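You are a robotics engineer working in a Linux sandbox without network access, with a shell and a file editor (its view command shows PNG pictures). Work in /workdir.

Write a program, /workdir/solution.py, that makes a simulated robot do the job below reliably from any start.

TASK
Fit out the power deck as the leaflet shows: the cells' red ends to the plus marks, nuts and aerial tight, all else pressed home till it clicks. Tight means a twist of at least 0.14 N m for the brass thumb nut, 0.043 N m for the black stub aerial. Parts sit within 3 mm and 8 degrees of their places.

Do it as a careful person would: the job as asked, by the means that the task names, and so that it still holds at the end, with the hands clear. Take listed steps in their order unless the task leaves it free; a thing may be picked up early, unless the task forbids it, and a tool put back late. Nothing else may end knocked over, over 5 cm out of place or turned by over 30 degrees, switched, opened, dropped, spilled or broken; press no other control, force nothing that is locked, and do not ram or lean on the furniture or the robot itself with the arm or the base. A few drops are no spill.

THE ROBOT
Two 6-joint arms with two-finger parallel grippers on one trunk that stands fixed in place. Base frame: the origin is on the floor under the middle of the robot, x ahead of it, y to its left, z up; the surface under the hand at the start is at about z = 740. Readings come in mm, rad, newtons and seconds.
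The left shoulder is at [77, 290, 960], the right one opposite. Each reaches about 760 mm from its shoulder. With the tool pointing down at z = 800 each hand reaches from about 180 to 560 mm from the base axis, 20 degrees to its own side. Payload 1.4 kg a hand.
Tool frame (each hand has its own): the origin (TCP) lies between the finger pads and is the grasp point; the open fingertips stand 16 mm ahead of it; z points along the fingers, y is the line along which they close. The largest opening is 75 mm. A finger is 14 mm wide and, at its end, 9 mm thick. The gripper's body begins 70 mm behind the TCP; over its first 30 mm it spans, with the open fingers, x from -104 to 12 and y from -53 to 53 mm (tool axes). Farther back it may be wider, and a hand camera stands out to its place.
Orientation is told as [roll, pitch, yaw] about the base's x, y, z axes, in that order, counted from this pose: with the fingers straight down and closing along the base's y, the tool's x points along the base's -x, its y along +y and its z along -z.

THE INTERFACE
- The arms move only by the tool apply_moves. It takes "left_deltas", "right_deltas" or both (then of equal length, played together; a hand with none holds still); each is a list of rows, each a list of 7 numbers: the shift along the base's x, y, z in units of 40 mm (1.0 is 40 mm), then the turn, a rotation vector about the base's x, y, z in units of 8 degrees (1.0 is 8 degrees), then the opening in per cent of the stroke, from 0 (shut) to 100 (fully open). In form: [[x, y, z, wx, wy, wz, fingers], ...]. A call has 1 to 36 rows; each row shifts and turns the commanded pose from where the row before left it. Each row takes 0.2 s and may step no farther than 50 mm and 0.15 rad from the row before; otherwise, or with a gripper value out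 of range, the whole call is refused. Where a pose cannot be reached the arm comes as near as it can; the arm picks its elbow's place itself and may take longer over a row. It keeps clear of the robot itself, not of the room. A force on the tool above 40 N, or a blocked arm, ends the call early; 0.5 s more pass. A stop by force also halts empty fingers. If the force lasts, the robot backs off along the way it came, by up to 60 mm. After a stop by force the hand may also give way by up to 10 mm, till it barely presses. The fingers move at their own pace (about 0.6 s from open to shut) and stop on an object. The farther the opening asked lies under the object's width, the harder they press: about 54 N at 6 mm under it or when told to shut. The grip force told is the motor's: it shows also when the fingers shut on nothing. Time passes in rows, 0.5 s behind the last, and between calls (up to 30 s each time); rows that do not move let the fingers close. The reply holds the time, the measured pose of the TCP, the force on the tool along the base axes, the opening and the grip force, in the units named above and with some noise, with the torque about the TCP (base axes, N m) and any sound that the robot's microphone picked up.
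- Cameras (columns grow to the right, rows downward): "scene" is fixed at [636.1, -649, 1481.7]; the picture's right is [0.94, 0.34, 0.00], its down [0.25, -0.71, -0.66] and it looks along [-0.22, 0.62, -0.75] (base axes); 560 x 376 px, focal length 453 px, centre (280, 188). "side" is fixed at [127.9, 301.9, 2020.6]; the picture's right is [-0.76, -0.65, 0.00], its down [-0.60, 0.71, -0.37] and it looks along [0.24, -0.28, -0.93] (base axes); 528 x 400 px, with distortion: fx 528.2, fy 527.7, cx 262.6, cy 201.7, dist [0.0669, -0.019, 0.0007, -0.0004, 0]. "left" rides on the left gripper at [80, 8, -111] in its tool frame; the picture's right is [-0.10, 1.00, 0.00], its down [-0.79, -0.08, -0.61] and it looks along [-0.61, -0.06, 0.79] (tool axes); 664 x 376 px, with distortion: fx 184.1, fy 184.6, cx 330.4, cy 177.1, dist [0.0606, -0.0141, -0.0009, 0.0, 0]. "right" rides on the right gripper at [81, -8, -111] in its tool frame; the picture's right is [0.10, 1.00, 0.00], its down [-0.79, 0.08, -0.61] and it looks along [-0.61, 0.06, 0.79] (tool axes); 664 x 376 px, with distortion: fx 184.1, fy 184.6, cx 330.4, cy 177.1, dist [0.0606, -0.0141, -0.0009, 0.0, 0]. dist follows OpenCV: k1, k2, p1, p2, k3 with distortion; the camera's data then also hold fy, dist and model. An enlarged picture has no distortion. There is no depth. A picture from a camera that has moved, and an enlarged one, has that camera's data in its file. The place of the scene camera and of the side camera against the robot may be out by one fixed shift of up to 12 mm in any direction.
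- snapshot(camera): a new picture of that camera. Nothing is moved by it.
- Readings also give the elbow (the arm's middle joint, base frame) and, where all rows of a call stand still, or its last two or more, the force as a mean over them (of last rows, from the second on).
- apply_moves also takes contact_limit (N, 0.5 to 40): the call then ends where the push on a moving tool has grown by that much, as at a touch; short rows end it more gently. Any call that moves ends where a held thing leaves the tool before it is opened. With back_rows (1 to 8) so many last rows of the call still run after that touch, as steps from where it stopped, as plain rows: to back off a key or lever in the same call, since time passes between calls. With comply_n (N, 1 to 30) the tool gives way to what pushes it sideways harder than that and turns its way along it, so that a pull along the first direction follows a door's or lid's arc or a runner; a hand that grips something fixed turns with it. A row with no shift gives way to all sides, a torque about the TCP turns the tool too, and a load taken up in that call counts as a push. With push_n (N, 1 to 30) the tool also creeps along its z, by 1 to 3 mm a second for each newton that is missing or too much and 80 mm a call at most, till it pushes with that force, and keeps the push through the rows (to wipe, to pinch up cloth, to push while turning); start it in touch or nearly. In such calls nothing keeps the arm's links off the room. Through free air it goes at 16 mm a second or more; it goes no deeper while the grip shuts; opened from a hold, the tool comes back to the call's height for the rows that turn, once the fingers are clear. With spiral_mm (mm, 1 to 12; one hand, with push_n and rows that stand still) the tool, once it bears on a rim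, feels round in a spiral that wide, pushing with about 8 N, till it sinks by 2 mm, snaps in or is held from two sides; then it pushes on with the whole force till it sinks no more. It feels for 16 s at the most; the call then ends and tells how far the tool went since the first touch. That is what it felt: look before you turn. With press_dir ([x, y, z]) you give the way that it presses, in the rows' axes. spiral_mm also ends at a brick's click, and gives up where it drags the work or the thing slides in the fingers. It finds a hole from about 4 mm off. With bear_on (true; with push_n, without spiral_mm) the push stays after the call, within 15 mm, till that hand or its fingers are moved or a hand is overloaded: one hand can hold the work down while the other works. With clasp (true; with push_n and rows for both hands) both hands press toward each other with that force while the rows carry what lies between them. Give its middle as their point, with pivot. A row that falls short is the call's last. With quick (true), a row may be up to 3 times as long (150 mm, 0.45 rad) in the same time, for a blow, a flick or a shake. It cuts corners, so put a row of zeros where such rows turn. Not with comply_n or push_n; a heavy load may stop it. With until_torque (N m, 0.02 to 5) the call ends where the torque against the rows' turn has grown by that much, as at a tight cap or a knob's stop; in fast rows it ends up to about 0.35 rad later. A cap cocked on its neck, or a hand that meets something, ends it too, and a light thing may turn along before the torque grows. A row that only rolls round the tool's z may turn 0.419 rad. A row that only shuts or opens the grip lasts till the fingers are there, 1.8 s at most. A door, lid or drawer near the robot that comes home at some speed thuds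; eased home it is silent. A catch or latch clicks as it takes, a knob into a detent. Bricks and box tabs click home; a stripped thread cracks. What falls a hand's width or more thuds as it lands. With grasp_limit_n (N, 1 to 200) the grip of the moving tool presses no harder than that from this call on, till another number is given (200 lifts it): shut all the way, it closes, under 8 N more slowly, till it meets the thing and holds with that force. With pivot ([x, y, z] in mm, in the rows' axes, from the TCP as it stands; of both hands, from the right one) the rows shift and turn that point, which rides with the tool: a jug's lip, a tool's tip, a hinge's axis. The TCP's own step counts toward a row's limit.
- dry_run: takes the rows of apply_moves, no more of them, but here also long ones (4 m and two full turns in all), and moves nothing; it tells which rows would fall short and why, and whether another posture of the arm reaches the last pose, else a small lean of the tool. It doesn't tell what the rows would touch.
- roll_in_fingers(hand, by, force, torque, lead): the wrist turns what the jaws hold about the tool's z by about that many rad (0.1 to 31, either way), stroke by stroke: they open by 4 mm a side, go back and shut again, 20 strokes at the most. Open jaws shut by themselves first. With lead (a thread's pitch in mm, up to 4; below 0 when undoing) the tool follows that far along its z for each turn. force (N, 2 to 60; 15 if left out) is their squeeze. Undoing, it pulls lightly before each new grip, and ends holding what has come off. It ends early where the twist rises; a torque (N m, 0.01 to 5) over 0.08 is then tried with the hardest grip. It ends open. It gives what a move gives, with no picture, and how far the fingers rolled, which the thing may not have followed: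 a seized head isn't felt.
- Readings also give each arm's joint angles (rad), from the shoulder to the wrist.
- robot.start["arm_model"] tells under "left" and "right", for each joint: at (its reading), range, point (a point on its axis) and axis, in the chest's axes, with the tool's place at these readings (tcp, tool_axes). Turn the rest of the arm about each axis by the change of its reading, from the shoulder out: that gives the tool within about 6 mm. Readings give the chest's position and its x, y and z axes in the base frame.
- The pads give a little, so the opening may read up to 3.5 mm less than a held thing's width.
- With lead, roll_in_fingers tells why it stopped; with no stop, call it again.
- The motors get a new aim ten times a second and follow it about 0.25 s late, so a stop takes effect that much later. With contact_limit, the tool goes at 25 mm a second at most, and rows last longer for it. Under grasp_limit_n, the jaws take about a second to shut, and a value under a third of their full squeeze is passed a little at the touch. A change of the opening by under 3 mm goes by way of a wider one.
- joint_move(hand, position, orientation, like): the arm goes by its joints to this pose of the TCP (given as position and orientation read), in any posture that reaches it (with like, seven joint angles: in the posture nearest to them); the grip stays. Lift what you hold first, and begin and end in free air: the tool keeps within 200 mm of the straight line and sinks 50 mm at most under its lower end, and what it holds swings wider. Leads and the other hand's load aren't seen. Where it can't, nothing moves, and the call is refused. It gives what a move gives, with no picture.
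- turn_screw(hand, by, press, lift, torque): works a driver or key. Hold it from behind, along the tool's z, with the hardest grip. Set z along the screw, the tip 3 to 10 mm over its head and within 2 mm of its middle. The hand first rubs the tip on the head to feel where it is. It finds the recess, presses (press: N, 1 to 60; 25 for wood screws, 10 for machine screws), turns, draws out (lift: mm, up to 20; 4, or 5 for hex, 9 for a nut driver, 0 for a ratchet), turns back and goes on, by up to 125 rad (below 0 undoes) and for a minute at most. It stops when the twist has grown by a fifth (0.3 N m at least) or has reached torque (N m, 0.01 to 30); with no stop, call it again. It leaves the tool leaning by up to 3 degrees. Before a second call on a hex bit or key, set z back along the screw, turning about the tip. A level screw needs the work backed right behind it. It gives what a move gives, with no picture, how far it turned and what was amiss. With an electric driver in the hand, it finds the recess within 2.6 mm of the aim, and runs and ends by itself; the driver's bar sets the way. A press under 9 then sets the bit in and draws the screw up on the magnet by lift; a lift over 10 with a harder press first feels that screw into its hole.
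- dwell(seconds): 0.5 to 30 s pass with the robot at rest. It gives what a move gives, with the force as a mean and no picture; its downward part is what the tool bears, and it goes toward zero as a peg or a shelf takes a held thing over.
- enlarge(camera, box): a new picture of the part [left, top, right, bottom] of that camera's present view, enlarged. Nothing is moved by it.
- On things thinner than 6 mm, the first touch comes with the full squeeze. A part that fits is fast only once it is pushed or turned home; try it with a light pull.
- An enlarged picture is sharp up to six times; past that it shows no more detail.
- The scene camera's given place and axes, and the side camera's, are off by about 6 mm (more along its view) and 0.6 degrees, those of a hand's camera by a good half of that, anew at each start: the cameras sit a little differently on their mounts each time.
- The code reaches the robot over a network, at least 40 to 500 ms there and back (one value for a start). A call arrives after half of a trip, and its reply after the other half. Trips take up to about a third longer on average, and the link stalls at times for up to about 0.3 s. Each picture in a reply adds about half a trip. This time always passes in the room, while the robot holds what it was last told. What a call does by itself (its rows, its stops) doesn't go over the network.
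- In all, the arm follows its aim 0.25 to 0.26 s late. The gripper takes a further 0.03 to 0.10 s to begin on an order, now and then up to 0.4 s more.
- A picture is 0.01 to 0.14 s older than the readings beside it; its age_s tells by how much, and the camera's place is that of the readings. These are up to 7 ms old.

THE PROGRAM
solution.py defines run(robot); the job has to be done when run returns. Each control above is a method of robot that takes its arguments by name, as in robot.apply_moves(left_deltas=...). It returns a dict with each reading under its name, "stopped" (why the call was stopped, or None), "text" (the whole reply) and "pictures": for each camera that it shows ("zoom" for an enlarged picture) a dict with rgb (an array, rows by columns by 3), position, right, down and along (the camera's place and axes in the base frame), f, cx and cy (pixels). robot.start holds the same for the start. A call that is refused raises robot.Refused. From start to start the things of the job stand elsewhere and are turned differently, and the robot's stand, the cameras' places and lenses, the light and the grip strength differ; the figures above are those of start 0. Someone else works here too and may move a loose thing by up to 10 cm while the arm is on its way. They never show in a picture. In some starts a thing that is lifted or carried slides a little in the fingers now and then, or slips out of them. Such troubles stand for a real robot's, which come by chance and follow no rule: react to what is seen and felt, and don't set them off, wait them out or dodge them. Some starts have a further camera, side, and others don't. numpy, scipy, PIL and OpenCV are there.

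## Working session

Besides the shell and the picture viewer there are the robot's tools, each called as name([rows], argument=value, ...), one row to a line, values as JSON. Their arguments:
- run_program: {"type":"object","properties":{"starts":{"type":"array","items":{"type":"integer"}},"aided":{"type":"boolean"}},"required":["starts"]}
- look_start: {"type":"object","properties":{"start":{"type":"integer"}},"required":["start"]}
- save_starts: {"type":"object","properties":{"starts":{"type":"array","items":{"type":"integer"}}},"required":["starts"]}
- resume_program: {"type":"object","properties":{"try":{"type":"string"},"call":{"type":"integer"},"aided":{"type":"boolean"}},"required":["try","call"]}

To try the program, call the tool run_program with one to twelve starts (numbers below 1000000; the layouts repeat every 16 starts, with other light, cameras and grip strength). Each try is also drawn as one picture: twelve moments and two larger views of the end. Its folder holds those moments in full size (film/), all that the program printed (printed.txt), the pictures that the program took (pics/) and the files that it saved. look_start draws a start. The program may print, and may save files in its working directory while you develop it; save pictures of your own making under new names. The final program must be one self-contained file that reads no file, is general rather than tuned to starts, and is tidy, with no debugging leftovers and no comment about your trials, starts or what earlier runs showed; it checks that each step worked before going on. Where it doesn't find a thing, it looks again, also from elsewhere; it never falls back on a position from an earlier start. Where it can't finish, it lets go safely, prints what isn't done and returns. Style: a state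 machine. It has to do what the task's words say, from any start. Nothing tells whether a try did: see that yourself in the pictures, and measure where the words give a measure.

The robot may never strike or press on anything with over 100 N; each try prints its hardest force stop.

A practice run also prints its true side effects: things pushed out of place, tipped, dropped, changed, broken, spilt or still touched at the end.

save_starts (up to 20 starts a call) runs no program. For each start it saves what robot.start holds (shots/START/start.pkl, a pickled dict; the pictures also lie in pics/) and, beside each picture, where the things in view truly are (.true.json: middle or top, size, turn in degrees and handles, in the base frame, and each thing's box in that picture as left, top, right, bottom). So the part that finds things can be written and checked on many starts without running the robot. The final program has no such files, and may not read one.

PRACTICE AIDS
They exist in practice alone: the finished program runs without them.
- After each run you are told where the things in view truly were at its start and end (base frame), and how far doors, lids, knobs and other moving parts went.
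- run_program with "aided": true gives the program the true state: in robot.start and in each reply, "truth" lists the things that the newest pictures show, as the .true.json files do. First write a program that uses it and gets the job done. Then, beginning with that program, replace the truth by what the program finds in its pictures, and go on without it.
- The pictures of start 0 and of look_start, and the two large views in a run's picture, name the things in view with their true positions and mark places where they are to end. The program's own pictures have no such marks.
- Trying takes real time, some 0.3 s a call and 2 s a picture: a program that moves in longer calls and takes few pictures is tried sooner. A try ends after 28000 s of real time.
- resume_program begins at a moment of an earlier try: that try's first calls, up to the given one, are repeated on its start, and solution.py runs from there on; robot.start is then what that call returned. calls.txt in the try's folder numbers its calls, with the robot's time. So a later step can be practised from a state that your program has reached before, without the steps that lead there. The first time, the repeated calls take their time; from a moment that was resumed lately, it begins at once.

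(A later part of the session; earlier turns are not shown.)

```bash
cd /workdir; python3 dev/sum.py $(ls runs | grep ^023)
```

```text
--- 023_start128 o*18 
 88 boar L22(2.8) @ 116:=0.67/1.0/F o 
 120 nut R41(4.1)> o 
 142 nut R0(0.4) @*2 194:=0.58/4.9/F s*9 t*6 246:=0.74/0.1/T o 
 249 nut R0(0.4) @ 286:=0.74/3.9/F s*9 t*5 338:=0.78/0.1/T o 
 342 cell L0(0.1) 352:LEFT T:art slipped o o*2 
 357 cell L8(0.5) @ 383:snap 387:=0.85/0.2/T o 
 389 cell L15(0.4) 400:LEFT T:art slipped o o*2 
 405 cell L15(3.5) 418:LEFT T:art slipped o o*82 623:GIVEUP(many tries) o*41 
 712 clam R0(0.0) 736:snap @ 744:=1.0/1.2/T o 
 746 char R0(0.5) 770:snap @ 775:=0.95/0.8/T o 
 777 driv R0(0.2) @ 799:snap 804:=0.9/1.6/T o 
 806 driv R0(0.1) 825:snap @ 830:=0.9/0.2/T o*3 
 836 fuse R15(9.0)> o 
 861 fuse R41(4.0) 877:P 893:r5 @ 906:snap 910:=0.76/-0.3/T o 
 912 fuse R90(7.4)> o 
 936 fuse R41(4.0) 951:P 966:r7 @ 979:snap 983:=0.85/1.8/T 997:push 1000:=0.77/-0.4/T o 
 1002 rela R8(0.3) @ 1026:snap 1030:=0.97/0.5/T o 
 1033 rece L0(4.7)> o 
 1053 rece L8(1.7) 1065:r8 1075:snap @ 1083:=0.74/0.3/T o 
 1086 link R0(0.0) 1110:snap @ 1115:=0.84/0.5/T o 
 1117 aeri R30(3.4)> T:art slipped o o*2 
 1134 aeri R56(7.0)> o 
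 1160 aeri R0(0.2) @ 1196:=0.81/2.2/F 1203:pop s*5 t*3 1229:=0.79/1.5/T 1235:snap 1236:push 1239:=0.57/-0.1/T
--- 023_start129 o*8 
 61 boar L8(1.1) @ 90:=0.69/0.1/F o 
 93 nut L0(0.4) @ 130:=0.73/4.5/F s*9 t*5 181:=0.53/0.4/T o 
 184 nut L0(2.7) @ 224:=0.78/4.6/F s*9 t*3 275:=0.8/0.2/T o 
 278 cell R22(1.1) @ 306:snap 310:=0.74/-0.2/T o 
 313 cell R38(3.5) @ 341:snap 345:=0.38/1.2/T o 
 347 clam R22(1.2) o 
 351 clam R22(1.7) 376:snap @ 383:=0.95/0.5/T o 
 385 char R0(0.5) 405:snap @ 411:=0.86/0.7/T o 
 413 driv R0(0.1) 424:r6> o 
 435 driv R0(0.1) 453:snap @ 460:=0.87/0.5/T o 
 462 driv R52(6.7)> o 
 472 driv R8(0.4) 495:snap @ 503:=0.8/0.3/T o 
 505 fuse R98(7.3)> o 
 528 fuse L41(3.6) 543:P 560:r8 @ 582:snap 586:=0.83/1.2/T o 
 588 fuse L49(4.1) 604:P 622:r4 @ 635:snap 639:=0.9/1.9/T 655:push 658:=0.76/0.6/T o 
 660 rela R0(0.2) @ 685:snap 689:=0.97/-0.0/T o 
 692 rece R22(2.4) 713:snap @ 718:=0.76/0.2/T o 
 720 link R8(1.8) @ 743:snap 748:=0.87/0.0/T o 
 750 aeri R30(3.4)> o 
 774 aeri L0(0.1) 803:pop @ 811:=0.78/3.2/F s*5 t*4 845:=0.79/0.9/T 861:push 864:=0.88/-1.8/F 871:snap 873:push 876:=0.55/1.0/T
--- 023_start130 o*13 
 79 boar L8(1.2) o 
 90 boar L15(2.1) @ 120:=0.74/0.0/F o 
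 123 nut L0(0.4) @*2 183:=0.78/4.2/F 195:=0.79/9.7/F 205:=0.05/4.1/F o*6 
 219 nut L0(0.4) 241:r1 254:r0 @ 285:=0.16/-7.1/F o*39 
 378 nut L30(18.2)> o*30 
 461 nut L52(4.1)> o*27 531:GIVEUP(many tries) o*15 
 561 nut R56(20.2)> o 
 574 nut L0(21.9)> o*37 662:GIVEUP(many tries) o 
 665 cell L8(0.1) @ 705:=0.87/1.6/F 718:push 721:=0.49/-7.6/F o*2 
 726 cell R30(9.8)> o 
 730 cell R15(10.3)> o 
 753 cell L22(6.9) @ 791:=0.39/-3.0/F 798:push 801:=0.08/-10.1/F o*6 
 813 cell L15(11.4)> 826:LEFT T:art slipped o o*2 
 831 cell L30(21.8)> o 
 835 cell L8(24.2) o 839:GIVEUP(many tries) o 
 841 cell L30(22.4)> o 
 845 cell R30(21.8)> o 
 851 cell L30(21.5)> o 
 855 cell L15(21.8)> 
 857 cell L0(16.0)> o 
 871 cell L0(13.5)> o 
 883 cell L15(16.2)>
--- 023_start132 o*10 
 68 boar L0(0.5) @ 94:=0.66/-0.1/F o 
 97 nut L0(0.4) @ 132:=0.59/4.8/F s*9 176:LEFT s t*4 187:=0.65/0.3/T o 
 190 nut L0(2.4) @ 234:=0.78/4.7/F s*9 t*5 288:=0.78/0.9/T o 
 292 cell L45(3.7)> o 
 313 cell L0(0.1) @ 345:snap 349:=0.89/-0.3/T o 
 351 cell L15(3.2)> o 
 355 cell L15(3.7)> o 
 376 cell L8(0.1) @ 402:snap 406:=0.76/0.2/T o 
 409 clam R0(0.0) 430:snap @ 439:=0.99/2.1/T 457:push 460:=0.94/2.0/T o 
 462 char R0(0.5) 482:snap @ 488:=0.9/0.9/T o 
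 490 driv L0(0.3) 516:snap @ 524:=0.67/0.5/T o 
 527 driv R0(0.1) 546:snap @ 552:=0.87/0.4/T o 
 554 fuse R56(7.7) 570:P 588:r13 @ 608:snap 612:=0.73/-0.2/T o 
 614 fuse R120(8.5)> o 
 638 fuse L41(4.0) 655:P 673:r11 @ 688:snap 692:=0.79/-1.5/T o 
 695 rela R0(0.2) 709:r5 @ 729:=0.53/8.3/F 743:push 746:=0.53/1.8/F 758:push 761:=0.52/1.9/F 
 761 rela R8(0.7) 
 763 rela R0(0.2) 776:r47> o 
 789 rela R0(0.2) o 
 801 rela R0(0.2) 820:r8 822:r24 824:r9 @ 850:=0.36/-0.4/F 862:push 865:=0.44/-8.8/F o*5 
 875 rela R0(10.0) 887:r14 @ 917:=0.67/-1.4/F 927:push 930:=0.67/-0.5/F 940:push 943:=0.65/0.7/F 943:GIVEUP(many tries) o 
 946 rece L0(4.7)> o 
 967 rece L8(1.6) 987:snap @ 992:=0.73/0.8/T o 
 995 link R0(0.0) 1015:snap @ 1021:=0.73/1.0/T o 
 1023 aeri R30(3.4)> o 
 1045 aeri R0(0.1) @ 1077:pop 1081:=0.82/1.1/F s*5 t*2 1113:=0.79/2.8/T 1120:snap 1122:push 1125:=0.58/1.2/T
--- 023_start133 o*7 
 60 boar L22(2.7) @ 86:=0.71/0.6/F o 
 89 nut L0(0.4) o 
 93 nut L52(4.1)> o 
 116 nut R0(0.4) @ 152:=0.65/4.2/F s*10 t*4 206:=0.72/0.3/T o*5 
 218 nut L0(0.4) @ 264:=0.64/4.4/F s*9 t*6 318:=0.61/0.2/T o 
 321 cell L0(0.1) @ 352:snap 356:=0.86/-0.2/T o 
 359 cell R22(1.4) @ 389:snap 393:=0.63/0.4/T o 
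 395 clam R22(1.2) 418:snap @ 421:pop 424:=0.94/1.9/F 432:snap 432:push 435:=0.86/0.7/T o 
 438 char L8(1.2) 459:snap @ 465:=0.85/0.5/T o 
 468 driv R22(1.6) T:art slipped o 480:LEFT o*2 
 484 driv R15(12.8)> o 
 504 driv R0(12.6)> o 
 525 driv R0(12.6)> o 
 545 driv R0(12.6)> o 
 565 driv R0(12.6)> o 
 587 driv R0(12.6)> o 
 608 driv R0(12.6)> o 
 628 driv R0(12.6)> o 649:GIVEUP(many tries) o 
 651 driv R0(12.6)> o 
 671 driv R0(12.6)> o 
 693 driv R0(12.6)> o 
 715 driv R0(12.6)> o 
 737 driv R0(12.6)> o 
 758 driv R0(12.6)> o 
 778 driv R0(12.6)> o 
 801 driv R0(12.6)> o 
 822 driv R0(12.6)> o 
 844 driv R0(12.6)> o 865:GIVEUP(many tries) o 
 868 fuse L90(6.7)> o 
 892 fuse L41(3.4) 907:P 924:r5 @ 945:snap 949:=0.81/-0.5/T o 
 952 fuse R90(6.8)> o 
 979 fuse L41(3.4) 994:P 1011:r1 @ 1026:snap 1030:=0.6/0.0/T o 
 1032 rela L0(0.2) @ 1057:r6 @*2 1094:snap 1098:=0.84/1.1/T o 
 1100 rece L0(2.1) 1118:snap @ 1124:=0.76/0.7/T o 
 1127 link R52(3.1)> o 
 1149 link R0(0.0) 1161:r8 1163:r2 1165:r9 1167:r2 1176:snap @ 1182:=0.82/0.6/T o 
 1184 aeri R0(0.1) @ 1215:pop 1218:=0.79/1.6/F s*2 1231:pop s*3 t*29 1277:=0.77/-0.2/T 1285:snap 1286:push 1289:=0.54/1.2/T 1302:push 1305:=0.79/-0.7/F 1320:push 1323:=0.85/0.7/F
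--- 023_start134 o*8 
 62 boar L22(2.3) @ 98:=0.65/0.4/F o 
 101 nut R0(0.4) @ 138:=0.61/4.6/F s*10 t*3 191:=0.68/0.3/T o 
 195 nut R0(0.8) @ 234:=0.72/3.7/F s*10 t*3 287:=0.89/0.8/T o 
 290 cell L0(1.2) @ 321:snap 325:=0.78/-0.2/T o 
 327 cell L0(0.1) @ 359:snap 363:=0.73/0.3/T o 
 366 clam R0(0.0) @ 393:snap 397:=1.0/0.0/T o 
 399 char R0(0.5) 420:snap @ 426:=0.9/0.8/T o 
 428 driv R0(0.1) 448:snap @ 455:=0.88/0.8/T o 
 457 driv R0(0.4) o 
 461 driv R0(0.2) @ 494:=0.85/1.9/F 501:snap 503:push 506:=0.89/0.4/T o 
 508 fuse L90(7.4)> 
 511 fuse R98(7.6)> 523:pop o 
 535 fuse R41(4.0) 549:P 564:r1 @*3 603:r7 @*2 638:r1 @*3 674:=0.66/8.6/F 692:push 695:=0.58/0.1/F 708:push 711:=0.72/8.2/F 723:push 726:=0.63/3.5/F o*5 
 736 cell L15(7.7) @ 768:snap 772:=0.38/6.7/T 773:=0.38/6.1/T 784:push 787:=0.42/5.3/F 
 787 clam L0(0.1) 798:r8 801:pop @*2 840:r15 @*7 980:r22> T:the arm fell  985:r9 T:the arm fell  990:r10 996:r4> o 
 1005 clam R0(0.0) 
 1008 clam R8(1.2) o 
 1020 clam L8(1.4) o*59 1158:GIVEUP(many tries) o 
 1160 fuse R112(8.3)>
--- 023_start135 o*19 
 95 boar L0(0.5) @ 123:=0.67/0.1/F o 
 126 nut L34(4.0)> o 
 151 nut R0(0.4) o 
 155 nut L0(0.4) @ 192:=0.73/4.6/F s*9 t*5 243:=0.58/0.7/T o*7 
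 259 nut R0(0.4) o*28 
 325 nut R0(0.5) @ 372:=0.63/4.5/F s*9 t*2 420:=0.71/0.6/T o 
 424 cell L0(3.1)> o 
 444 cell L0(0.1) @ 477:snap 481:=0.82/-0.2/T o 
 483 cell L8(0.2) @ 508:snap 512:=0.74/-0.5/T o 
 515 clam R22(1.3) @ 543:snap 547:=0.93/0.5/T o 
 550 char L52(4.6)> o 
 574 char R0(0.5) 596:snap @ 602:=0.83/0.7/T o 
 605 driv L0(0.1) @ 644:=0.78/1.1/F 652:snap 654:push 657:=0.86/0.5/T o 
 659 driv L0(0.1) 673:r6 @*2 717:=0.74/1.0/F 724:snap 727:push 730:=0.86/0.5/T o*42 
 825 fuse R30(9.7)> 838:LEFT T:art slipped o o*2 
 843 fuse R45(9.9)> o 
 868 fuse R60(6.7) 883:P 902:r19 904:P 917:r5 @ 932:snap 936:=0.69/1.5/T o 
 938 fuse R90(7.4)> o 
 960 fuse L41(4.0) 976:P 994:r0 @ 1008:snap 1012:=0.68/1.9/T 1026:push 1029:=0.62/1.1/T o 
 1032 rela R30(2.0) @ 1061:snap 1065:=0.94/0.6/T o 
 1068 rece L0(5.4)> o 
 1090 rece L30(2.4) 1114:snap @ 1119:=0.48/0.3/T o 
 1121 link R0(0.0) 1140:snap @ 1146:=0.72/1.0/T o 
 1148 aeri R0(0.3) 1178:pop @ 1185:=0.8/2.4/F s t*24 1222:pop t*5 s*3 t*2 1247:=0.77/4.1/T 1253:snap 1255:push 1258:=0.53/1.2/T 1272:push 1275:=0.75/-0.4/F 1289:push 1292:=0.64/-1.1/F
--- 023_start137 o*8 
 64 boar L30(3.4) @ 99:=0.64/0.2/F o 
 102 nut R0(0.4) @*2 160:=0.53/5.9/F s*9 t*2 208:=0.78/-0.4/T o 
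 211 nut R0(0.4) @ 250:=0.66/3.7/F s*9 t*2 298:=0.81/0.8/T o 
 301 cell R22(3.2)> 
 303 cell R22(1.1) @ 330:snap 334:=0.69/0.8/T o 
 336 cell R22(1.4) @ 365:snap 369:=0.64/-0.5/T o 
 371 clam R0(6.2) 401:snap @ 404:pop 406:=1.0/0.3/F 412:snap 414:push 417:=0.93/1.7/T o 
 419 char R34(4.4)> o 
 442 char R0(0.5) 463:snap @ 468:=0.94/0.3/T o 
 470 driv R0(0.1) o 
 474 driv R0(0.2) 487:r6 @ 507:=0.89/1.9/F 513:snap 516:push 519:=0.91/1.9/T o*15 
 549 driv R15(1.2) o 553:GIVEUP(many tries) o 
 556 fuse L90(6.7)> o 
 578 fuse R41(3.4) 594:P 610:r8 @ 623:snap 627:=0.76/-1.1/T o 
 629 fuse R41(4.0) 643:P 662:r1 @*4 736:r3 752:snap @ 760:=0.65/2.8/T 772:push 775:=0.8/6.2/T 789:push 792:=0.77/1.4/T o 
 794 rela R0(0.2) @ 826:r6 @ 842:r8 844:r7 @ 871:snap @ 878:=0.88/4.3/T 889:push 892:=1.0/3.1/T o 
 895 rece L22(2.2) @ 935:snap @ 942:=0.63/1.6/T o 
 945 link R0(0.0) @*5 1013:snap @ 1021:=0.65/-1.5/T o 
 1023 aeri R0(0.1) 1054:pop @ 1064:=0.79/3.9/F s*5 t*2 1098:=0.72/2.5/T 1105:snap 1106:push 1109:=0.51/0.8/T
--- 023_start138 o*7 
 61 boar L22(2.5) @ 88:=0.68/0.1/F o 
 91 nut L0(0.4) 103:LEFT T:art slipped o o*2 
 108 nut L15(4.8)> o 
 112 nut R0(0.4) o 
 118 nut L0(1.3) o 
 124 nut R0(14.5)> o 
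 149 nut R0(12.7)> o 
 171 nut R0(12.7)> o 
 191 nut R15(4.0)> o*3 
 199 nut R0(12.7)> o 222:GIVEUP(many tries) o 
 224 nut R0(12.7)> o 
 245 nut R15(3.9)> o*26 
 309 nut R8(5.3)> o*26 
 375 nut R0(0.4) o 379:GIVEUP(many tries) o 
 381 cell R22(1.1) @ 406:snap 410:=0.69/0.5/T o 
 413 cell L8(0.1) @ 440:snap 444:=0.73/-0.6/T o 
 447 clam R8(3.0) @ 475:snap 479:=0.94/0.4/T o 
 481 char R0(0.5) 501:snap @ 507:=0.87/0.8/T o 
 509 driv R0(0.1) @ 542:snap 546:=0.79/1.5/T o 
 548 driv R0(0.1) 567:snap @ 573:=0.84/0.3/T o 
 575 fuse R56(6.2) 592:P 607:r12 @*2 634:snap 638:=0.76/1.1/T o 
 640 fuse R90(7.4)> o 
 663 fuse R41(4.0) 677:P 693:r7 @ 706:snap 710:=0.74/-0.6/T o 
 712 rela R0(0.2) @*4 791:r9 793:r19 799:r22 @ 832:=0.59/0.1/F 840:snap 841:push 844:=0.93/-0.5/T o 
 846 rece L0(1.5) 867:snap @ 872:=0.8/0.7/T o 
 875 link R22(1.3) 899:snap @ 904:=0.74/0.4/T o 
 906 aeri R15(3.4)> o 
 928 aeri R0(0.1) @ 964:pop 968:=0.82/1.7/F s*6 t*3 1005:=0.77/2.6/T 1012:snap 1014:push 1017:=0.5/1.4/T
--- 023_start140 o*9 
 65 boar L0(0.5) @ 90:=0.72/0.1/F o 
 93 nut L0(0.4) @ 127:=0.76/4.4/F s*10 t*2 179:=0.62/-0.7/T o 
 182 nut L0(0.4) 209:r1 @ 236:=0.79/4.6/F s*10 t*3 291:=0.65/0.3/T o 
 294 cell L0(0.1) o 
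 298 cell L0(0.5) @ 323:snap 327:=0.87/-0.4/T o 
 329 cell L41(3.4)> o 
 350 cell L8(0.1) @ 378:snap 382:=0.73/-0.1/T o 
 384 clam L0(0.0) @*2 420:snap 424:=0.99/1.3/T o 
 426 char L8(1.5) 440:r1 451:snap @ 456:=0.83/0.7/T o 
 458 driv L0(0.1) 477:snap @ 483:=0.86/0.6/T o 
 485 driv L8(0.3) T:art slipped o 497:LEFT o*2 
 501 driv L15(12.9)> o 
 522 driv L0(12.8)> o 
 544 driv L0(12.8)> o 
 564 driv L0(12.7)> o 
 586 driv L0(12.8)> o 
 606 driv L0(12.8)> o 
 627 driv L0(12.8)> o 
 647 driv L0(12.8)> o 669:GIVEUP(many tries) o 
 671 fuse L90(6.7)> o 
 695 fuse L41(3.4) 712:P 730:r8 @ 743:snap 747:=0.69/1.3/T o 
 749 fuse L15(8.1)> o 
 775 fuse L41(3.4) 788:P 808:r6 @ 830:snap 834:=0.78/1.2/T o 
 836 rela L30(2.8) 
 838 rela L49(3.2)> o*3 
 846 rela L41(3.3)> o 
 869 rela L0(0.2) @*2 922:r7 924:r1 @ 937:snap 941:=1.0/-0.1/T o 
 943 rece L8(0.9) 965:snap @ 971:=0.64/0.5/T o 
 973 link L30(1.9) 993:snap @ 999:=0.56/-0.1/T o 
 1001 aeri L0(0.3) 1025:r1 @ 1049:pop 1053:=0.83/2.0/F s*5 t*2 1085:=0.79/-0.8/T 1086:STOP T:stopped in ro 1090:=0.74/1.8/F 1103:push 1106:=0.68/-2.0/F 1116:push 1119:=0.85/0.7/F
--- 023_start141 o*11 
 73 boar L8(0.9) @ 99:=0.75/0.0/F o 
 102 nut L0(0.4) @ 142:=0.81/4.6/F s*10 t*4 197:=0.67/-0.5/T o 
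 200 nut L0(1.8) o 
 204 nut L0(1.8) @ 248:=0.73/4.6/F s*3 t*29 s*6 t*5 333:=0.77/0.1/T o 
 336 cell R22(1.1) @ 364:snap 368:=0.66/-0.1/T o 
 370 cell R38(4.4)> o 
 397 cell L8(0.1) @ 425:snap 429:=0.83/0.0/T o 
 432 clam R30(1.9) 454:snap @ 461:=0.93/0.5/T o 
 463 char R8(1.3) 487:snap @ 492:=0.87/0.8/T o 
 494 driv R8(0.3) 520:snap @ 526:=0.87/0.4/T o 
 528 driv R15(0.8) 541:r4> o*5 
 562 driv L38(12.2)> o*3 
 572 driv L0(0.2) 593:snap @ 599:=0.83/1.1/T o 
 601 fuse L75(7.5)> o 
 625 fuse L41(3.6) 639:P 659:r4 @ 679:snap 683:=0.75/0.7/T o 
 685 fuse L52(6.8) 698:P 714:r7 @ 731:snap 735:=0.91/-0.1/T o 
 738 rela R0(0.2) 751:r6 755:r5 @ 777:=0.46/0.3/F 795:push 798:=0.39/-1.7/F 816:push 819:=0.63/8.2/F o 
 822 rece L0(2.1) 844:snap @ 849:=0.79/0.7/T o 
 851 link R0(0.0) 878:snap @ 883:=0.65/0.6/T o 
 885 aeri R0(1.2) 
 888 aeri R0(0.7) 916:r0 @ 943:=0.78/2.7/F 950:pop s*5 t*2 976:=0.78/3.2/T 984:snap 987:push 990:=0.52/1.2/T 1005:push 1008:=0.66/-0.2/F 1024:push 1027:=0.38/-0.4/F
--- 023_start142 o*11 
 74 boar L8(1.4) @ 102:=0.69/0.1/F o 
 105 nut L0(0.4) @ 144:=0.68/4.8/F s*9 t*6 197:=0.51/-0.5/T o 
 200 nut L38(4.1)> o 
 223 nut R0(0.4) @ 261:=0.6/4.2/F s*9 t*3 310:=0.76/0.1/T o 
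 313 cell L0(3.9) @ 352:snap 356:=0.86/0.2/T o 
 359 cell R22(1.1) @ 386:snap 390:=0.59/0.9/T o 
 392 clam R38(5.2) @ 419:snap 421:pop 423:=0.93/0.2/F 430:snap 431:push 434:=0.89/0.3/T o 
 436 char R8(0.9) 451:r2 462:snap @ 468:=0.85/0.7/T o 
 470 driv R0(0.2) 489:snap @ 497:=0.77/0.7/T o*8 
 513 driv R49(3.9)> o 
 536 driv L0(0.1) 549:r7> o 
 560 driv L0(0.1) 571:r7> o 
 582 driv L0(0.1) 597:r6> o 
 608 driv L0(0.1) 619:r7> o 
 630 driv L0(0.1) 641:r7> o 
 653 driv L0(0.1) 670:r7> o 682:GIVEUP(many tries) o 
 684 fuse L90(6.9)> o 
 708 fuse L41(3.6) 724:P 741:r1 @ 757:snap 761:=0.75/0.1/T o 
 763 fuse L30(9.1)> o 
 789 fuse L41(4.0) 803:P 822:r3 @ 838:snap 842:=0.7/1.8/T o 
 845 rela R0(1.2) @ 878:snap 882:=0.91/1.6/T o 
 885 rece L0(2.1) 904:snap @ 911:=0.77/0.4/T o 
 914 link R0(0.0) 935:snap @ 940:=0.7/-0.8/T o 
 942 aeri R0(0.1) 967:r2 @ 997:=0.64/1.7/F 1005:pop s*5 t*5 1033:=0.6/2.2/T 1046:push 1049:=0.68/-2.0/F 1063:push 1066:=0.91/1.6/F 1082:push 1085:=0.81/1.2/F
```

```bash
cd /workdir; cat src/f_arm.py src/i_move.py
```

```text
# ---------------------------------------------------------------------------
# The arms. The motors' readings are some degrees off, so each arm learns its
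# own errors from its pictures of the deck; all other code uses true poses.
# ---------------------------------------------------------------------------

class ArmModel:
    """Where the tool and its camera truly are at given joint readings."""

    FOOT, OFFSET, SAG, PLAY, MOUNT = slice(0, 6), slice(6, 12), slice(12, 16), slice(16, 22), slice(22, 28)
    SPREAD = np.r_[25, 25, 12, 1 * DEG, 1 * DEG, 3 * DEG, [2 * DEG] * 6, [1.5 * DEG] * 4,
                   [0.08 * DEG] * 6, 3, 3, 6, [0.35 * DEG] * 3]

    def __init__(self, kinematics, told_mount):
        self.kinematics, self.told_mount = kinematics, told_mount
        self.errors = np.zeros(len(self.SPREAD))
        self.covariance = np.diag(self.SPREAD ** 2)
        self.sightings, self.barred = [], []

    @property
    def foot(self):
        at = pose(self.kinematics.points[0])
        return at @ twist(self.errors[self.FOOT]) @ inv(at)

    @property
    def mount(self):
        """The camera's pose in the tool's frame."""
        return self.told_mount @ twist(self.errors[self.MOUNT])

    def loads(self, q):
        """About what torque the arm's own weight puts on joints 2 to 5."""
        tool, points, axes = self.kinematics.frames(q)
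        weights = np.array([1, 1, 0.6, 1]) / 1000
        middles = np.array([(points[1] + points[2]) / 2, (points[2] + points[3]) / 2, points[4], apply(tool, [0, 0, -100])])
        levers = np.array([weights[j - 1:] @ (middles[j - 1:] - points[j]) for j in range(1, 5)])
        return axes[1:5, 1] * levers[:, 0] - axes[1:5, 0] * levers[:, 1]

    def bend(self, q, sense):
        return self.errors[self.OFFSET] + self.errors[self.PLAY] * sense + np.r_[0, self.errors[self.SAG] * self.loads(q), 0]

    def tool(self, q, sense):
        return self.foot @ self.kinematics.forward(q + self.bend(q, sense))

    def joints(self, tool, sense):
        """The readings at which the tool is truly at this pose; None if it is out of reach."""
        true = self.kinematics.inverse(inv(self.foot) @ tool)
        return None if true is None else true - self.bend(true - self.bend(true, sense), sense)

    def margin(self, tool):
        """How far the nearest joint is from its end at this pose; negative if the arm cannot or could not get there."""
        told = inv(self.foot) @ tool
        true = self.kinematics.inverse(told)
        if true is None or any(norm(tool[:3, 3] - other[:3, 3]) < 20 and apart(tool, other) < 25 for other in self.barred):
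            return -1.0
        readings = true - self.errors[self.OFFSET]
        room = self.room_to_body(told)
        if room < 0 or (room < 30 and self.room_to_body(self.kinematics.forward(readings)) < 0):
            return -1.0
        return self.kinematics.margin(readings)

    def room_to_body(self, tool):
        """How far the gripper keeps from the trunk, the arms' feet and the beam under them, which only the camera may pass over."""
        corners = gripper(20).corners
        x, y, z = apply(tool, corners).T
        x, y = x - self.kinematics.foot[0], np.abs(y) - abs(self.kinematics.foot[1])
        beam = np.maximum(x - 105, np.maximum(y - 120, z - np.where(corners[:, 0] > 50, 857, 885)))
        trunk = np.maximum(x - np.where(z > 960, 60, 10), y - 30)
        return min(beam.min(), trunk.min(), np.hypot(x, y).min() - 58)

    def predict(self, q, sense, where):
        """A thing's pose in the camera's frame and its derivative by the errors; q is None for the tool's own fingers."""
        slopes = np.zeros((6, len(self.SPREAD)))
        if q is None:
            seen = inv(self.mount) @ where
        else:
            tool, points, axes = self.kinematics.frames(q + self.bend(q, sense))
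            camera = self.foot @ tool @ self.mount
            seen, points, axes = inv(camera) @ where, apply(self.foot, points), axes @ self.foot[:3, :3].T
            joints = np.vstack([np.cross(axes, where[:3, 3] - points).T, axes.T])
            slopes[:, self.FOOT] = motion_at(where[:3, 3] - points[0])
            slopes[:, self.OFFSET], slopes[:, self.PLAY] = joints, joints * sense
            slopes[:, self.SAG] = joints[:, 1:5] * self.loads(q)
            slopes = np.kron(np.eye(2), camera[:3, :3].T) @ slopes
        slopes[:, self.MOUNT] = motion_at(seen[:3, 3])
        return seen, -slopes

    def learn(self, q, sense, where, seen, covariance):
        """Take in that a thing at `where` showed at `seen`, and solve for the errors again."""
        self.sightings.append((q, sense, where, seen, np.linalg.inv(covariance)))
        for width in (1e4, 100, 15) if len(self.sightings) < 12 else (15,):
            information, pull = np.diag(self.SPREAD ** -2), -self.errors / self.SPREAD ** 2
            for q, sense, where, seen, weight in self.sightings:
                expected, slopes = self.predict(q, sense, where)
                miss = difference(expected, seen)
                weighted = slopes.T @ weight / (1 + miss @ weight @ miss / width)
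                information, pull = information + weighted @ slopes, pull + weighted @ miss
            self.covariance = np.linalg.inv(information)
            self.errors = self.errors + self.covariance @ pull


class Trouble(Exception):
    """An arm did not get where it was sent."""


class Slip(Trouble):
    """A part has left the fingers."""


class Ear:
    """Keeps count of the clicks of parts going home and the pops of parts coming loose, and notes where the last pop was."""

    def __init__(self):
        self.clicks = self.pops = self.last_click = 0
        self.popped_at = None

    def hear(self, sounds, place):
        for sound in sounds.split(', '):
            if sound in ('snap', 'click'):
                self.last_click = self.clicks = self.clicks + 1
            elif sound == 'pop':
                self.last_click, self.pops, self.popped_at = 0, self.pops + 1, place


class Hand:
    """One arm with its gripper and camera.

    `aim` is the commanded pose, `sense` the side of its play that each joint lies on, and `drift` what the last
    picture showed of an error that the model does not explain.
    """

    STROKE = 75.0
    STIFFNESS = 2.2        # newtons for each mm that the commanded pose lies beyond a touch
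    WRIST_STIFFNESS = 10   # N m for each rad
    GIVE = 0.16            # mm for each newton that the arm bends unseen by its motors

    def __init__(self, robot, side, ear):
        self.robot, self.side, self.ear = robot, side, ear
        self.kinematics = Kinematics(robot.start, side)
        self.lens = robot.start['pictures'][side]
        self.q, self.sense, self.drift = np.array(robot.start[side + '_joint angles'])[JOINTS], np.zeros(6), np.zeros(3)
        self.opening, self.balance, self.held = self.STROKE, np.ones(3), None
        self.note(robot.start)
        self.aim = self.reading
        self.model = ArmModel(self.kinematics, inv(self.reading) @ Picture(self.lens).told)

    def note(self, reply, corners=()):
        """Take in a reply; `corners` are joint readings that the arm has passed on its way."""
        self.time, self.gap, self.squeeze = reply['t'], reply[self.side + '_finger_gap'], reply[self.side + '_grip_force']
        self.force = np.array(reply.get(self.side + '_mean force', reply[self.side + '_contact_force']))
        self.torque = np.array(reply[self.side + '_wrist_torque'])
        self.reading = tool_pose(reply[self.side + '_position'], reply[self.side + '_orientation'])
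        self.ear.hear(reply.get('heard', ''), self.reading[:3, 3])
        now = self.kinematics.inverse(self.reading)
        for q in (*corners, np.array(reply[self.side + '_joint angles'])[JOINTS] if now is None else now):
            self.q, self.sense = q, np.clip(self.sense + (q - self.q) / (0.1 * DEG), -1, 1)

    @property
    def bent(self):
        """The shift by which the arm gives way as it presses down."""
        return -DOWN * self.GIVE * max(0.0, self.force[2] - 1.5)

    @property
    def tool(self):
        return shifted(self.model.tool(self.q, self.sense), self.drift + self.bent)

    @property
    def camera(self):
        return self.tool @ self.model.mount

    @property
    def lag(self):
        """The shift and turn by which the commanded pose lies beyond the readings."""
        return (difference(self.reading, self.aim).reshape(2, 3) @ self.model.foot[:3, :3].T).ravel()

    @property
    def commanded(self):
        """Where the tool would be if nothing held it back."""
        return moved(shifted(self.tool, -self.bent), self.lag)

    @property
    def twist(self):
        """The torque with which the last joint turns clockwise, reckoned from how far it stays behind."""
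        return self.WRIST_STIFFNESS * self.kinematics.axes[5, 2] * (self.q[5] - self.kinematics.inverse(self.aim)[5])

    @property
    def deck_sightings(self):
        return sum(q is not None for q, *_ in self.model.sightings)

    @property
    def home(self):
        """A pose out of the way of the work and of the other arm."""
        side = np.sign(self.kinematics.foot[1])
        return self.model.foot @ pose(self.kinematics.foot + [175, side * 130, 1000], rot_z(side * 0.5) @ TOOL_DOWN)

    def play(self, steps, corners=(), **options):
        """Send steps of the commanded pose, in mm and rad along the axes of the readings."""
        percent = float(np.clip(100 * self.opening / self.STROKE, 0, 100))
        for first in range(0, len(steps), 36):
            batch = steps[first:first + 36]
            rows = [[*(step[:3] / 40).tolist(), *(step[3:] / (8 * DEG)).tolist(), percent] for step in batch]
            reply = self.robot.apply_moves(**{self.side + '_deltas': rows}, **options)
            self.note(reply, [q for row, q in corners if first <= row < first + 36])
            self.aim = functools.reduce(moved, batch, self.aim)
            why = reply['stopped'] or next((key for key in reply if 'out of reach' in key), '')
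            if why or 'heard' in reply: log('   said', why[:90], reply.get('heard', ''))  # dev
            if why:
                self.aim = self.reading
            if self.held and self.gap < self.held.width - 5:
                self.held = None
                raise Slip('a part slipped out of the fingers')
            if why and (self.held or 'left the tool' not in why):
                raise Trouble(why)
            if why:
                break

    def joints(self, tool):
        q = self.model.joints(shifted(tool, -self.drift), self.sense)
        if q is None:
            raise Trouble('a pose is out of reach')
        return q

    def follow(self, joints, corners=(), **options):
        """Play a path given as joint readings, from where the arm is."""
        poses, steps = [self.aim] + [self.kinematics.forward(q) for q in joints], []
        for step in (difference(a, b) for a, b in zip(poses, poses[1:])):
            parts = math.ceil(max(norm(step[:3]) / 49, norm(step[3:]) / 0.148, 0.1))
            steps += [step / parts] * parts
        self.play(steps, corners, **options)

    def line(self, target, pace=10.0, **options):
        """Move straight to a pose, by about `pace` mm a row, easing in and out."""
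        start = self.commanded
        way, bend = difference(start, target), np.abs(self.joints(target) - self.joints(start))[:4].max()
        rows = math.ceil(1.2 * max(norm(way[:3]), 100 * norm(way[3:]), 220 * bend, 0.1) / pace)
        self.follow([self.joints(moved(start, way * share)) for share in eased(rows)], **options)

    def path(self, targets):
        """Joint readings, row by row, that lead through these poses and ease in and out at each; and the corners."""
        path, corners = [self.q], []
        for target in targets:
            start, end = path[-1], self.joints(target)
            rows = math.ceil(1.5 * max(self.kinematics.length(start, end), np.abs(end - start)[:3].max() / 0.16)) + 1
            corners.append((len(path) - 1, start))
            path += [start + (end - start) * share for share in eased(rows)]
        return path[1:], corners

    def swing(self, *targets):
        """Move through free air, by the joints."""
        self.drift = np.zeros(3)
        self.follow(*self.path(targets))
        if not self.near(targets[-1]):
            self.play([np.zeros(6)] * 4)
        if not self.near(targets[-1]):
            self.aim = self.reading
            raise Trouble('the arm fell short')
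        self.aim = moved(self.aim, 0.2 * difference(self.aim, self.reading))

    def near(self, target):
        miss = difference(self.tool, target)
        return norm(miss[:3]) < 15 and norm(miss[3:]) < 5 * DEG

    def shift(self, by, **options):
        """Shift the commanded pose, whatever the arm has done so far."""
        self.line(shifted(self.commanded, by), **options)

    def settle(self, target, within=0.5):
        """Move straight to a pose, and make up for what the joints' friction leaves undone."""
        self.line(target)
        for _ in range(2):
            miss = difference(self.tool, target)[:3]
            if norm(miss[:2]) < within and abs(miss[2]) < 2:
                break
            self.shift(0.5 * miss)

    def advance(self, target, way=DOWN, step=3.0):
        """Go along a line to a pose in short steps, or till the tool meets something. Tells whether it met something."""
        free = np.clip(self.force[2], 1, 3)
        for _ in range(40):
            before = self.tool
            miss = difference(before, target)[:3]
            ahead = miss @ way
            if ahead < 0.6:
                break
            stride = min(step, ahead)
            self.shift(way * stride + 0.4 * (miss - ahead * way))
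            held_back = self.lag[:3] @ way > 2.6 and difference(before, self.tool)[:3] @ way < 0.5 * stride + 0.1
            if held_back or self.force[2] > free + 2.8:
                return True
        return False

    def bear(self, force):
        """Lean straight down, on what the tool touches, with about so many newtons."""
        for _ in range(3):
            if abs(force - self.force[2]) > 1.3:
                self.shift(DOWN * np.clip((force - self.force[2]) / self.STIFFNESS, -10, 3))

    def press(self, most):
        """Push down ever harder, up to so many newtons or till something clicks."""
        clicks = self.ear.clicks
        for _ in range(20):
            if self.ear.clicks > clicks or self.force[2] > most:
                break
            self.shift(DOWN * 2.2)
            log('    push', self.tool[2, 3] - DECK_Z, self.force, self.lag[:3], self.gap)  # dev

    def grip(self, opening, squeeze=200):
        self.opening = opening
        self.play([np.zeros(6)], grasp_limit_n=squeeze)

    def look(self, point, width):
        """An enlarged picture from this hand's camera, centred on a point and about so many mm wide there."""
        lens = self.lens
        matrix = np.array([[lens['f'], 0, lens['cx']], [0, lens.get('fy', lens['f']), lens['cy']], [0, 0, 1]])
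        seen = apply(inv(self.camera), [point])
        middle = cv2.projectPoints(seen, np.zeros(3), np.zeros(3), matrix, np.array(lens.get('dist', [0.0] * 5)))[0].ravel()
        size = np.array(lens['rgb'].shape[1::-1])
        half = size / np.clip(size[0] / lens['f'] * norm(seen) / width, 1.2, 6) / 2
        middle = np.clip(middle, half, size - half)
        reply = self.robot.enlarge(camera=self.side, box=[*(middle - half).tolist(), *(middle + half).tolist()])
        return Picture(reply['pictures']['zoom'], self.balance)

    def blockers(self):
        """What of the hand itself is in its camera's way."""
        return [(hand_in_view(round(self.gap)), inv(self.model.mount), 1.0)]

    def bulk(self):
        """The shape of the hand with what it holds, in the tool's frame."""
        shape = gripper(round(max(self.gap, self.opening)))
        return Shape(shape.solids + [self.held.kind.bounds.placed(self.held.pose)], 50) if self.held else shape

    def sight(self, picture, shape, where, blockers=(), on_tool=False):
        """Match a shape whose true pose is known, and learn the arm's errors from it. Tells whether it matched."""
        q, common = (None, ([0.15, 0.3, 1.0], 0.5)) if on_tool else (self.q, (0.25, 0.08))
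        where = where if on_tool else shifted(where, -self.bent)
        guess, slopes = self.model.predict(q, self.sense, where)
        covariance = slopes @ self.model.covariance @ slopes.T + np.linalg.inv(spread(guess, 0.7, 0.2))
        fit = locate(picture, shape, guess, covariance, blockers, good=0.7)
        log('sight', self, fit, guess)  # dev
        if fit.score < (0.55 if apart(guess, fit.pose) < 4 else 0.68) or fit.count < (60 if on_tool else 150):
            return False
        drift = np.diag([0.0 if on_tool else 0.6 ** 2] * 3 + [0] * 3)
        doubt = fit.doubt(*common) + drift
        self.model.learn(q, self.sense, where, fit.pose, doubt)
        miss = difference(self.model.predict(q, self.sense, where)[0], fit.pose)
        self.drift = -self.camera[:3, :3] @ (drift @ np.linalg.solve(doubt, miss))[:3]
        return True


# ---------------------------------------------------------------------------
# Getting about: safe ways for a hand, and good places to look from
# ---------------------------------------------------------------------------

def lifted(hand, tool, rise, pull):
    """A pose raised and drawn in toward the arm's foot."""
    outward = np.r_[(tool[:3, 3] - hand.model.foot[:3, :3] @ hand.kinematics.foot)[:2], 0]
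    return shifted(tool, [0, 0, rise] - unit(outward) * np.clip(norm(outward) - 330, 0, pull))


def room_at(hand, obstacles, shape, tool):
    """How far a hand keeps from everything, the table included."""
    return min(*obstacles.clearance(shape, tool), apply(tool, shape.corners)[:, 2].min() - TABLE_Z)


def route(hand, obstacles, target):
    """The poses by way of which a hand best gets to a target."""
    start, shape, ways = hand.tool, hand.bulk(), []
    rooms = [room_at(hand, obstacles, shape, tool) for tool in (start, target)]
    for rise, pull, by_home in ((0, 0, 0), (20, 0, 0), (45, 0, 0), (90, 0, 0), (60, 60, 0), (130, 130, 0), (60, 0, 1), (110, 110, 1)):
        ends = [lifted(hand, tool, max(0, min(rise, TABLE_Z + 90 + rise - tool[2, 3])), pull) for tool in (start, target)]
        way = [tool for tool, near in zip(ends, (start, target)) if norm(tool - near) > 5 and hand.model.margin(tool) > 0]
        way[len(way) // 2:len(way) // 2] = [hand.home] * by_home
        shortfall = 0.0
        for q in hand.path(way + [target])[0]:
            tool = hand.model.tool(q, hand.sense)
            away = [apart(tool, end) for end in (start, target)]
            wanted = min(15, *(room + 0.3 * distance - 1 for room, distance in zip(rooms, away)))
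            shortfall += max(0, wanted - room_at(hand, obstacles, shape, tool)) + 20 * (hand.model.margin(tool) < 0 < min(away) - 30)
        ways.append((shortfall, way + [target]))
        if shortfall == 0:
            break
    log('route', hand.side, [round(s) for s, _ in ways])  # dev
    return min(ways, key=lambda way: way[0])[1]


def viewpoint(hand, obstacles, point, slant=0.0):
    """The tool's pose for a good look down at a point, and a measure of how coarse that look is."""
    foot, mount, options = hand.kinematics.foot, hand.model.mount, []
    backs = -60, 0, 60, 120, 200, 250, 300, 400
    for back, side, height, dip in itertools.product(backs, (0, -130, 130), (290, 370, 460), (12, 0, 24)):
        outward = unit(np.r_[(point - foot)[:2], 0])
        eye = point - outward * back + np.cross([0, 0, side], outward) + [0, 0, height]
        facing = rot_z(math.atan2(*(eye - foot)[1::-1]))
        ahead, _, below = (point - eye) @ facing
        turn = facing @ rot_y(-np.clip(math.atan2(ahead, -below) - dip * DEG, -25 * DEG, 50 * DEG)) @ rot_z(slant) @ TOOL_DOWN
        x, _, z = (point - eye) @ turn
        off_middle = abs(math.atan2(-x, z) / DEG - 13)
        if off_middle < 10:
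            coarseness = norm(point - eye) ** 2 / height - 1.2 * slant * side + 2 * off_middle
            options.append((coarseness, pose(eye - turn @ mount[:3, 3], turn)))
    for coarseness, tool in sorted(options, key=lambda option: option[0]):
        if hand.model.margin(tool) > 0.08 and room_at(hand, obstacles, gripper(12), tool) > 15:
            return coarseness, tool
    return math.inf, None


def calibration_poses(hand, bench):
    """Safe and varied poses of the tool from which its camera has the deck in view."""
    chance, obstacles, poses = np.random.default_rng(0), bench.obstacles(), []
    corners = apply(bench.deck, [(x, y, 0) for x in (-90, 90) for y in (-40, 40)])
    body = hand.blockers()[0][0]
    for _ in range(6000):
        azimuth, radius, height, tilt, lean, roll = chance.uniform([-1.6, 200, 830, -0.2, -0.45, -1.8], [1.6, 560, 990, 0.8, 0.45, 1.8])
        tool = pose(hand.kinematics.foot, rot_z(azimuth)) @ pose([radius, 0, height], rot_y(-tilt) @ rot_x(lean) @ rot_z(roll) @ TOOL_DOWN)
        camera = tool @ hand.model.mount
        seen = apply(inv(camera), corners)
        eye = apply(inv(bench.deck), camera[:3, 3])
        if ((np.abs(seen[:, :2]) < seen[:, 2:] * [1.2, 0.8]).all() and norm(eye[:2]) < 1.2 * eye[2] and norm(eye) < 520
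                and not body.hides(apply(inv(tool), corners), hand.model.mount[:3, 3], 4).any()
                and hand.model.margin(tool) > 0.15 and room_at(hand, obstacles, gripper(12), shifted(tool, [0, 0, -15])) > 15):
            poses.append(tool)
            if len(poses) == 120:
                break
    return poses


def information_gain(hand, deck, tool):
    """How much a sighting of the deck from this pose would tell of the arm's errors."""
    seen, slopes = hand.model.predict(hand.joints(tool), np.zeros(6), deck)
    far = norm(seen[:3, 3]) / 300
    weight = spread(seen, [0.5 * far, 0.5 * far, 0.8 * far], [0.35 * far, 0.25 * far, 0.15 * far])
    return np.linalg.slogdet(np.eye(6) + weight @ slopes @ hand.model.covariance @ slopes.T)[1]
```

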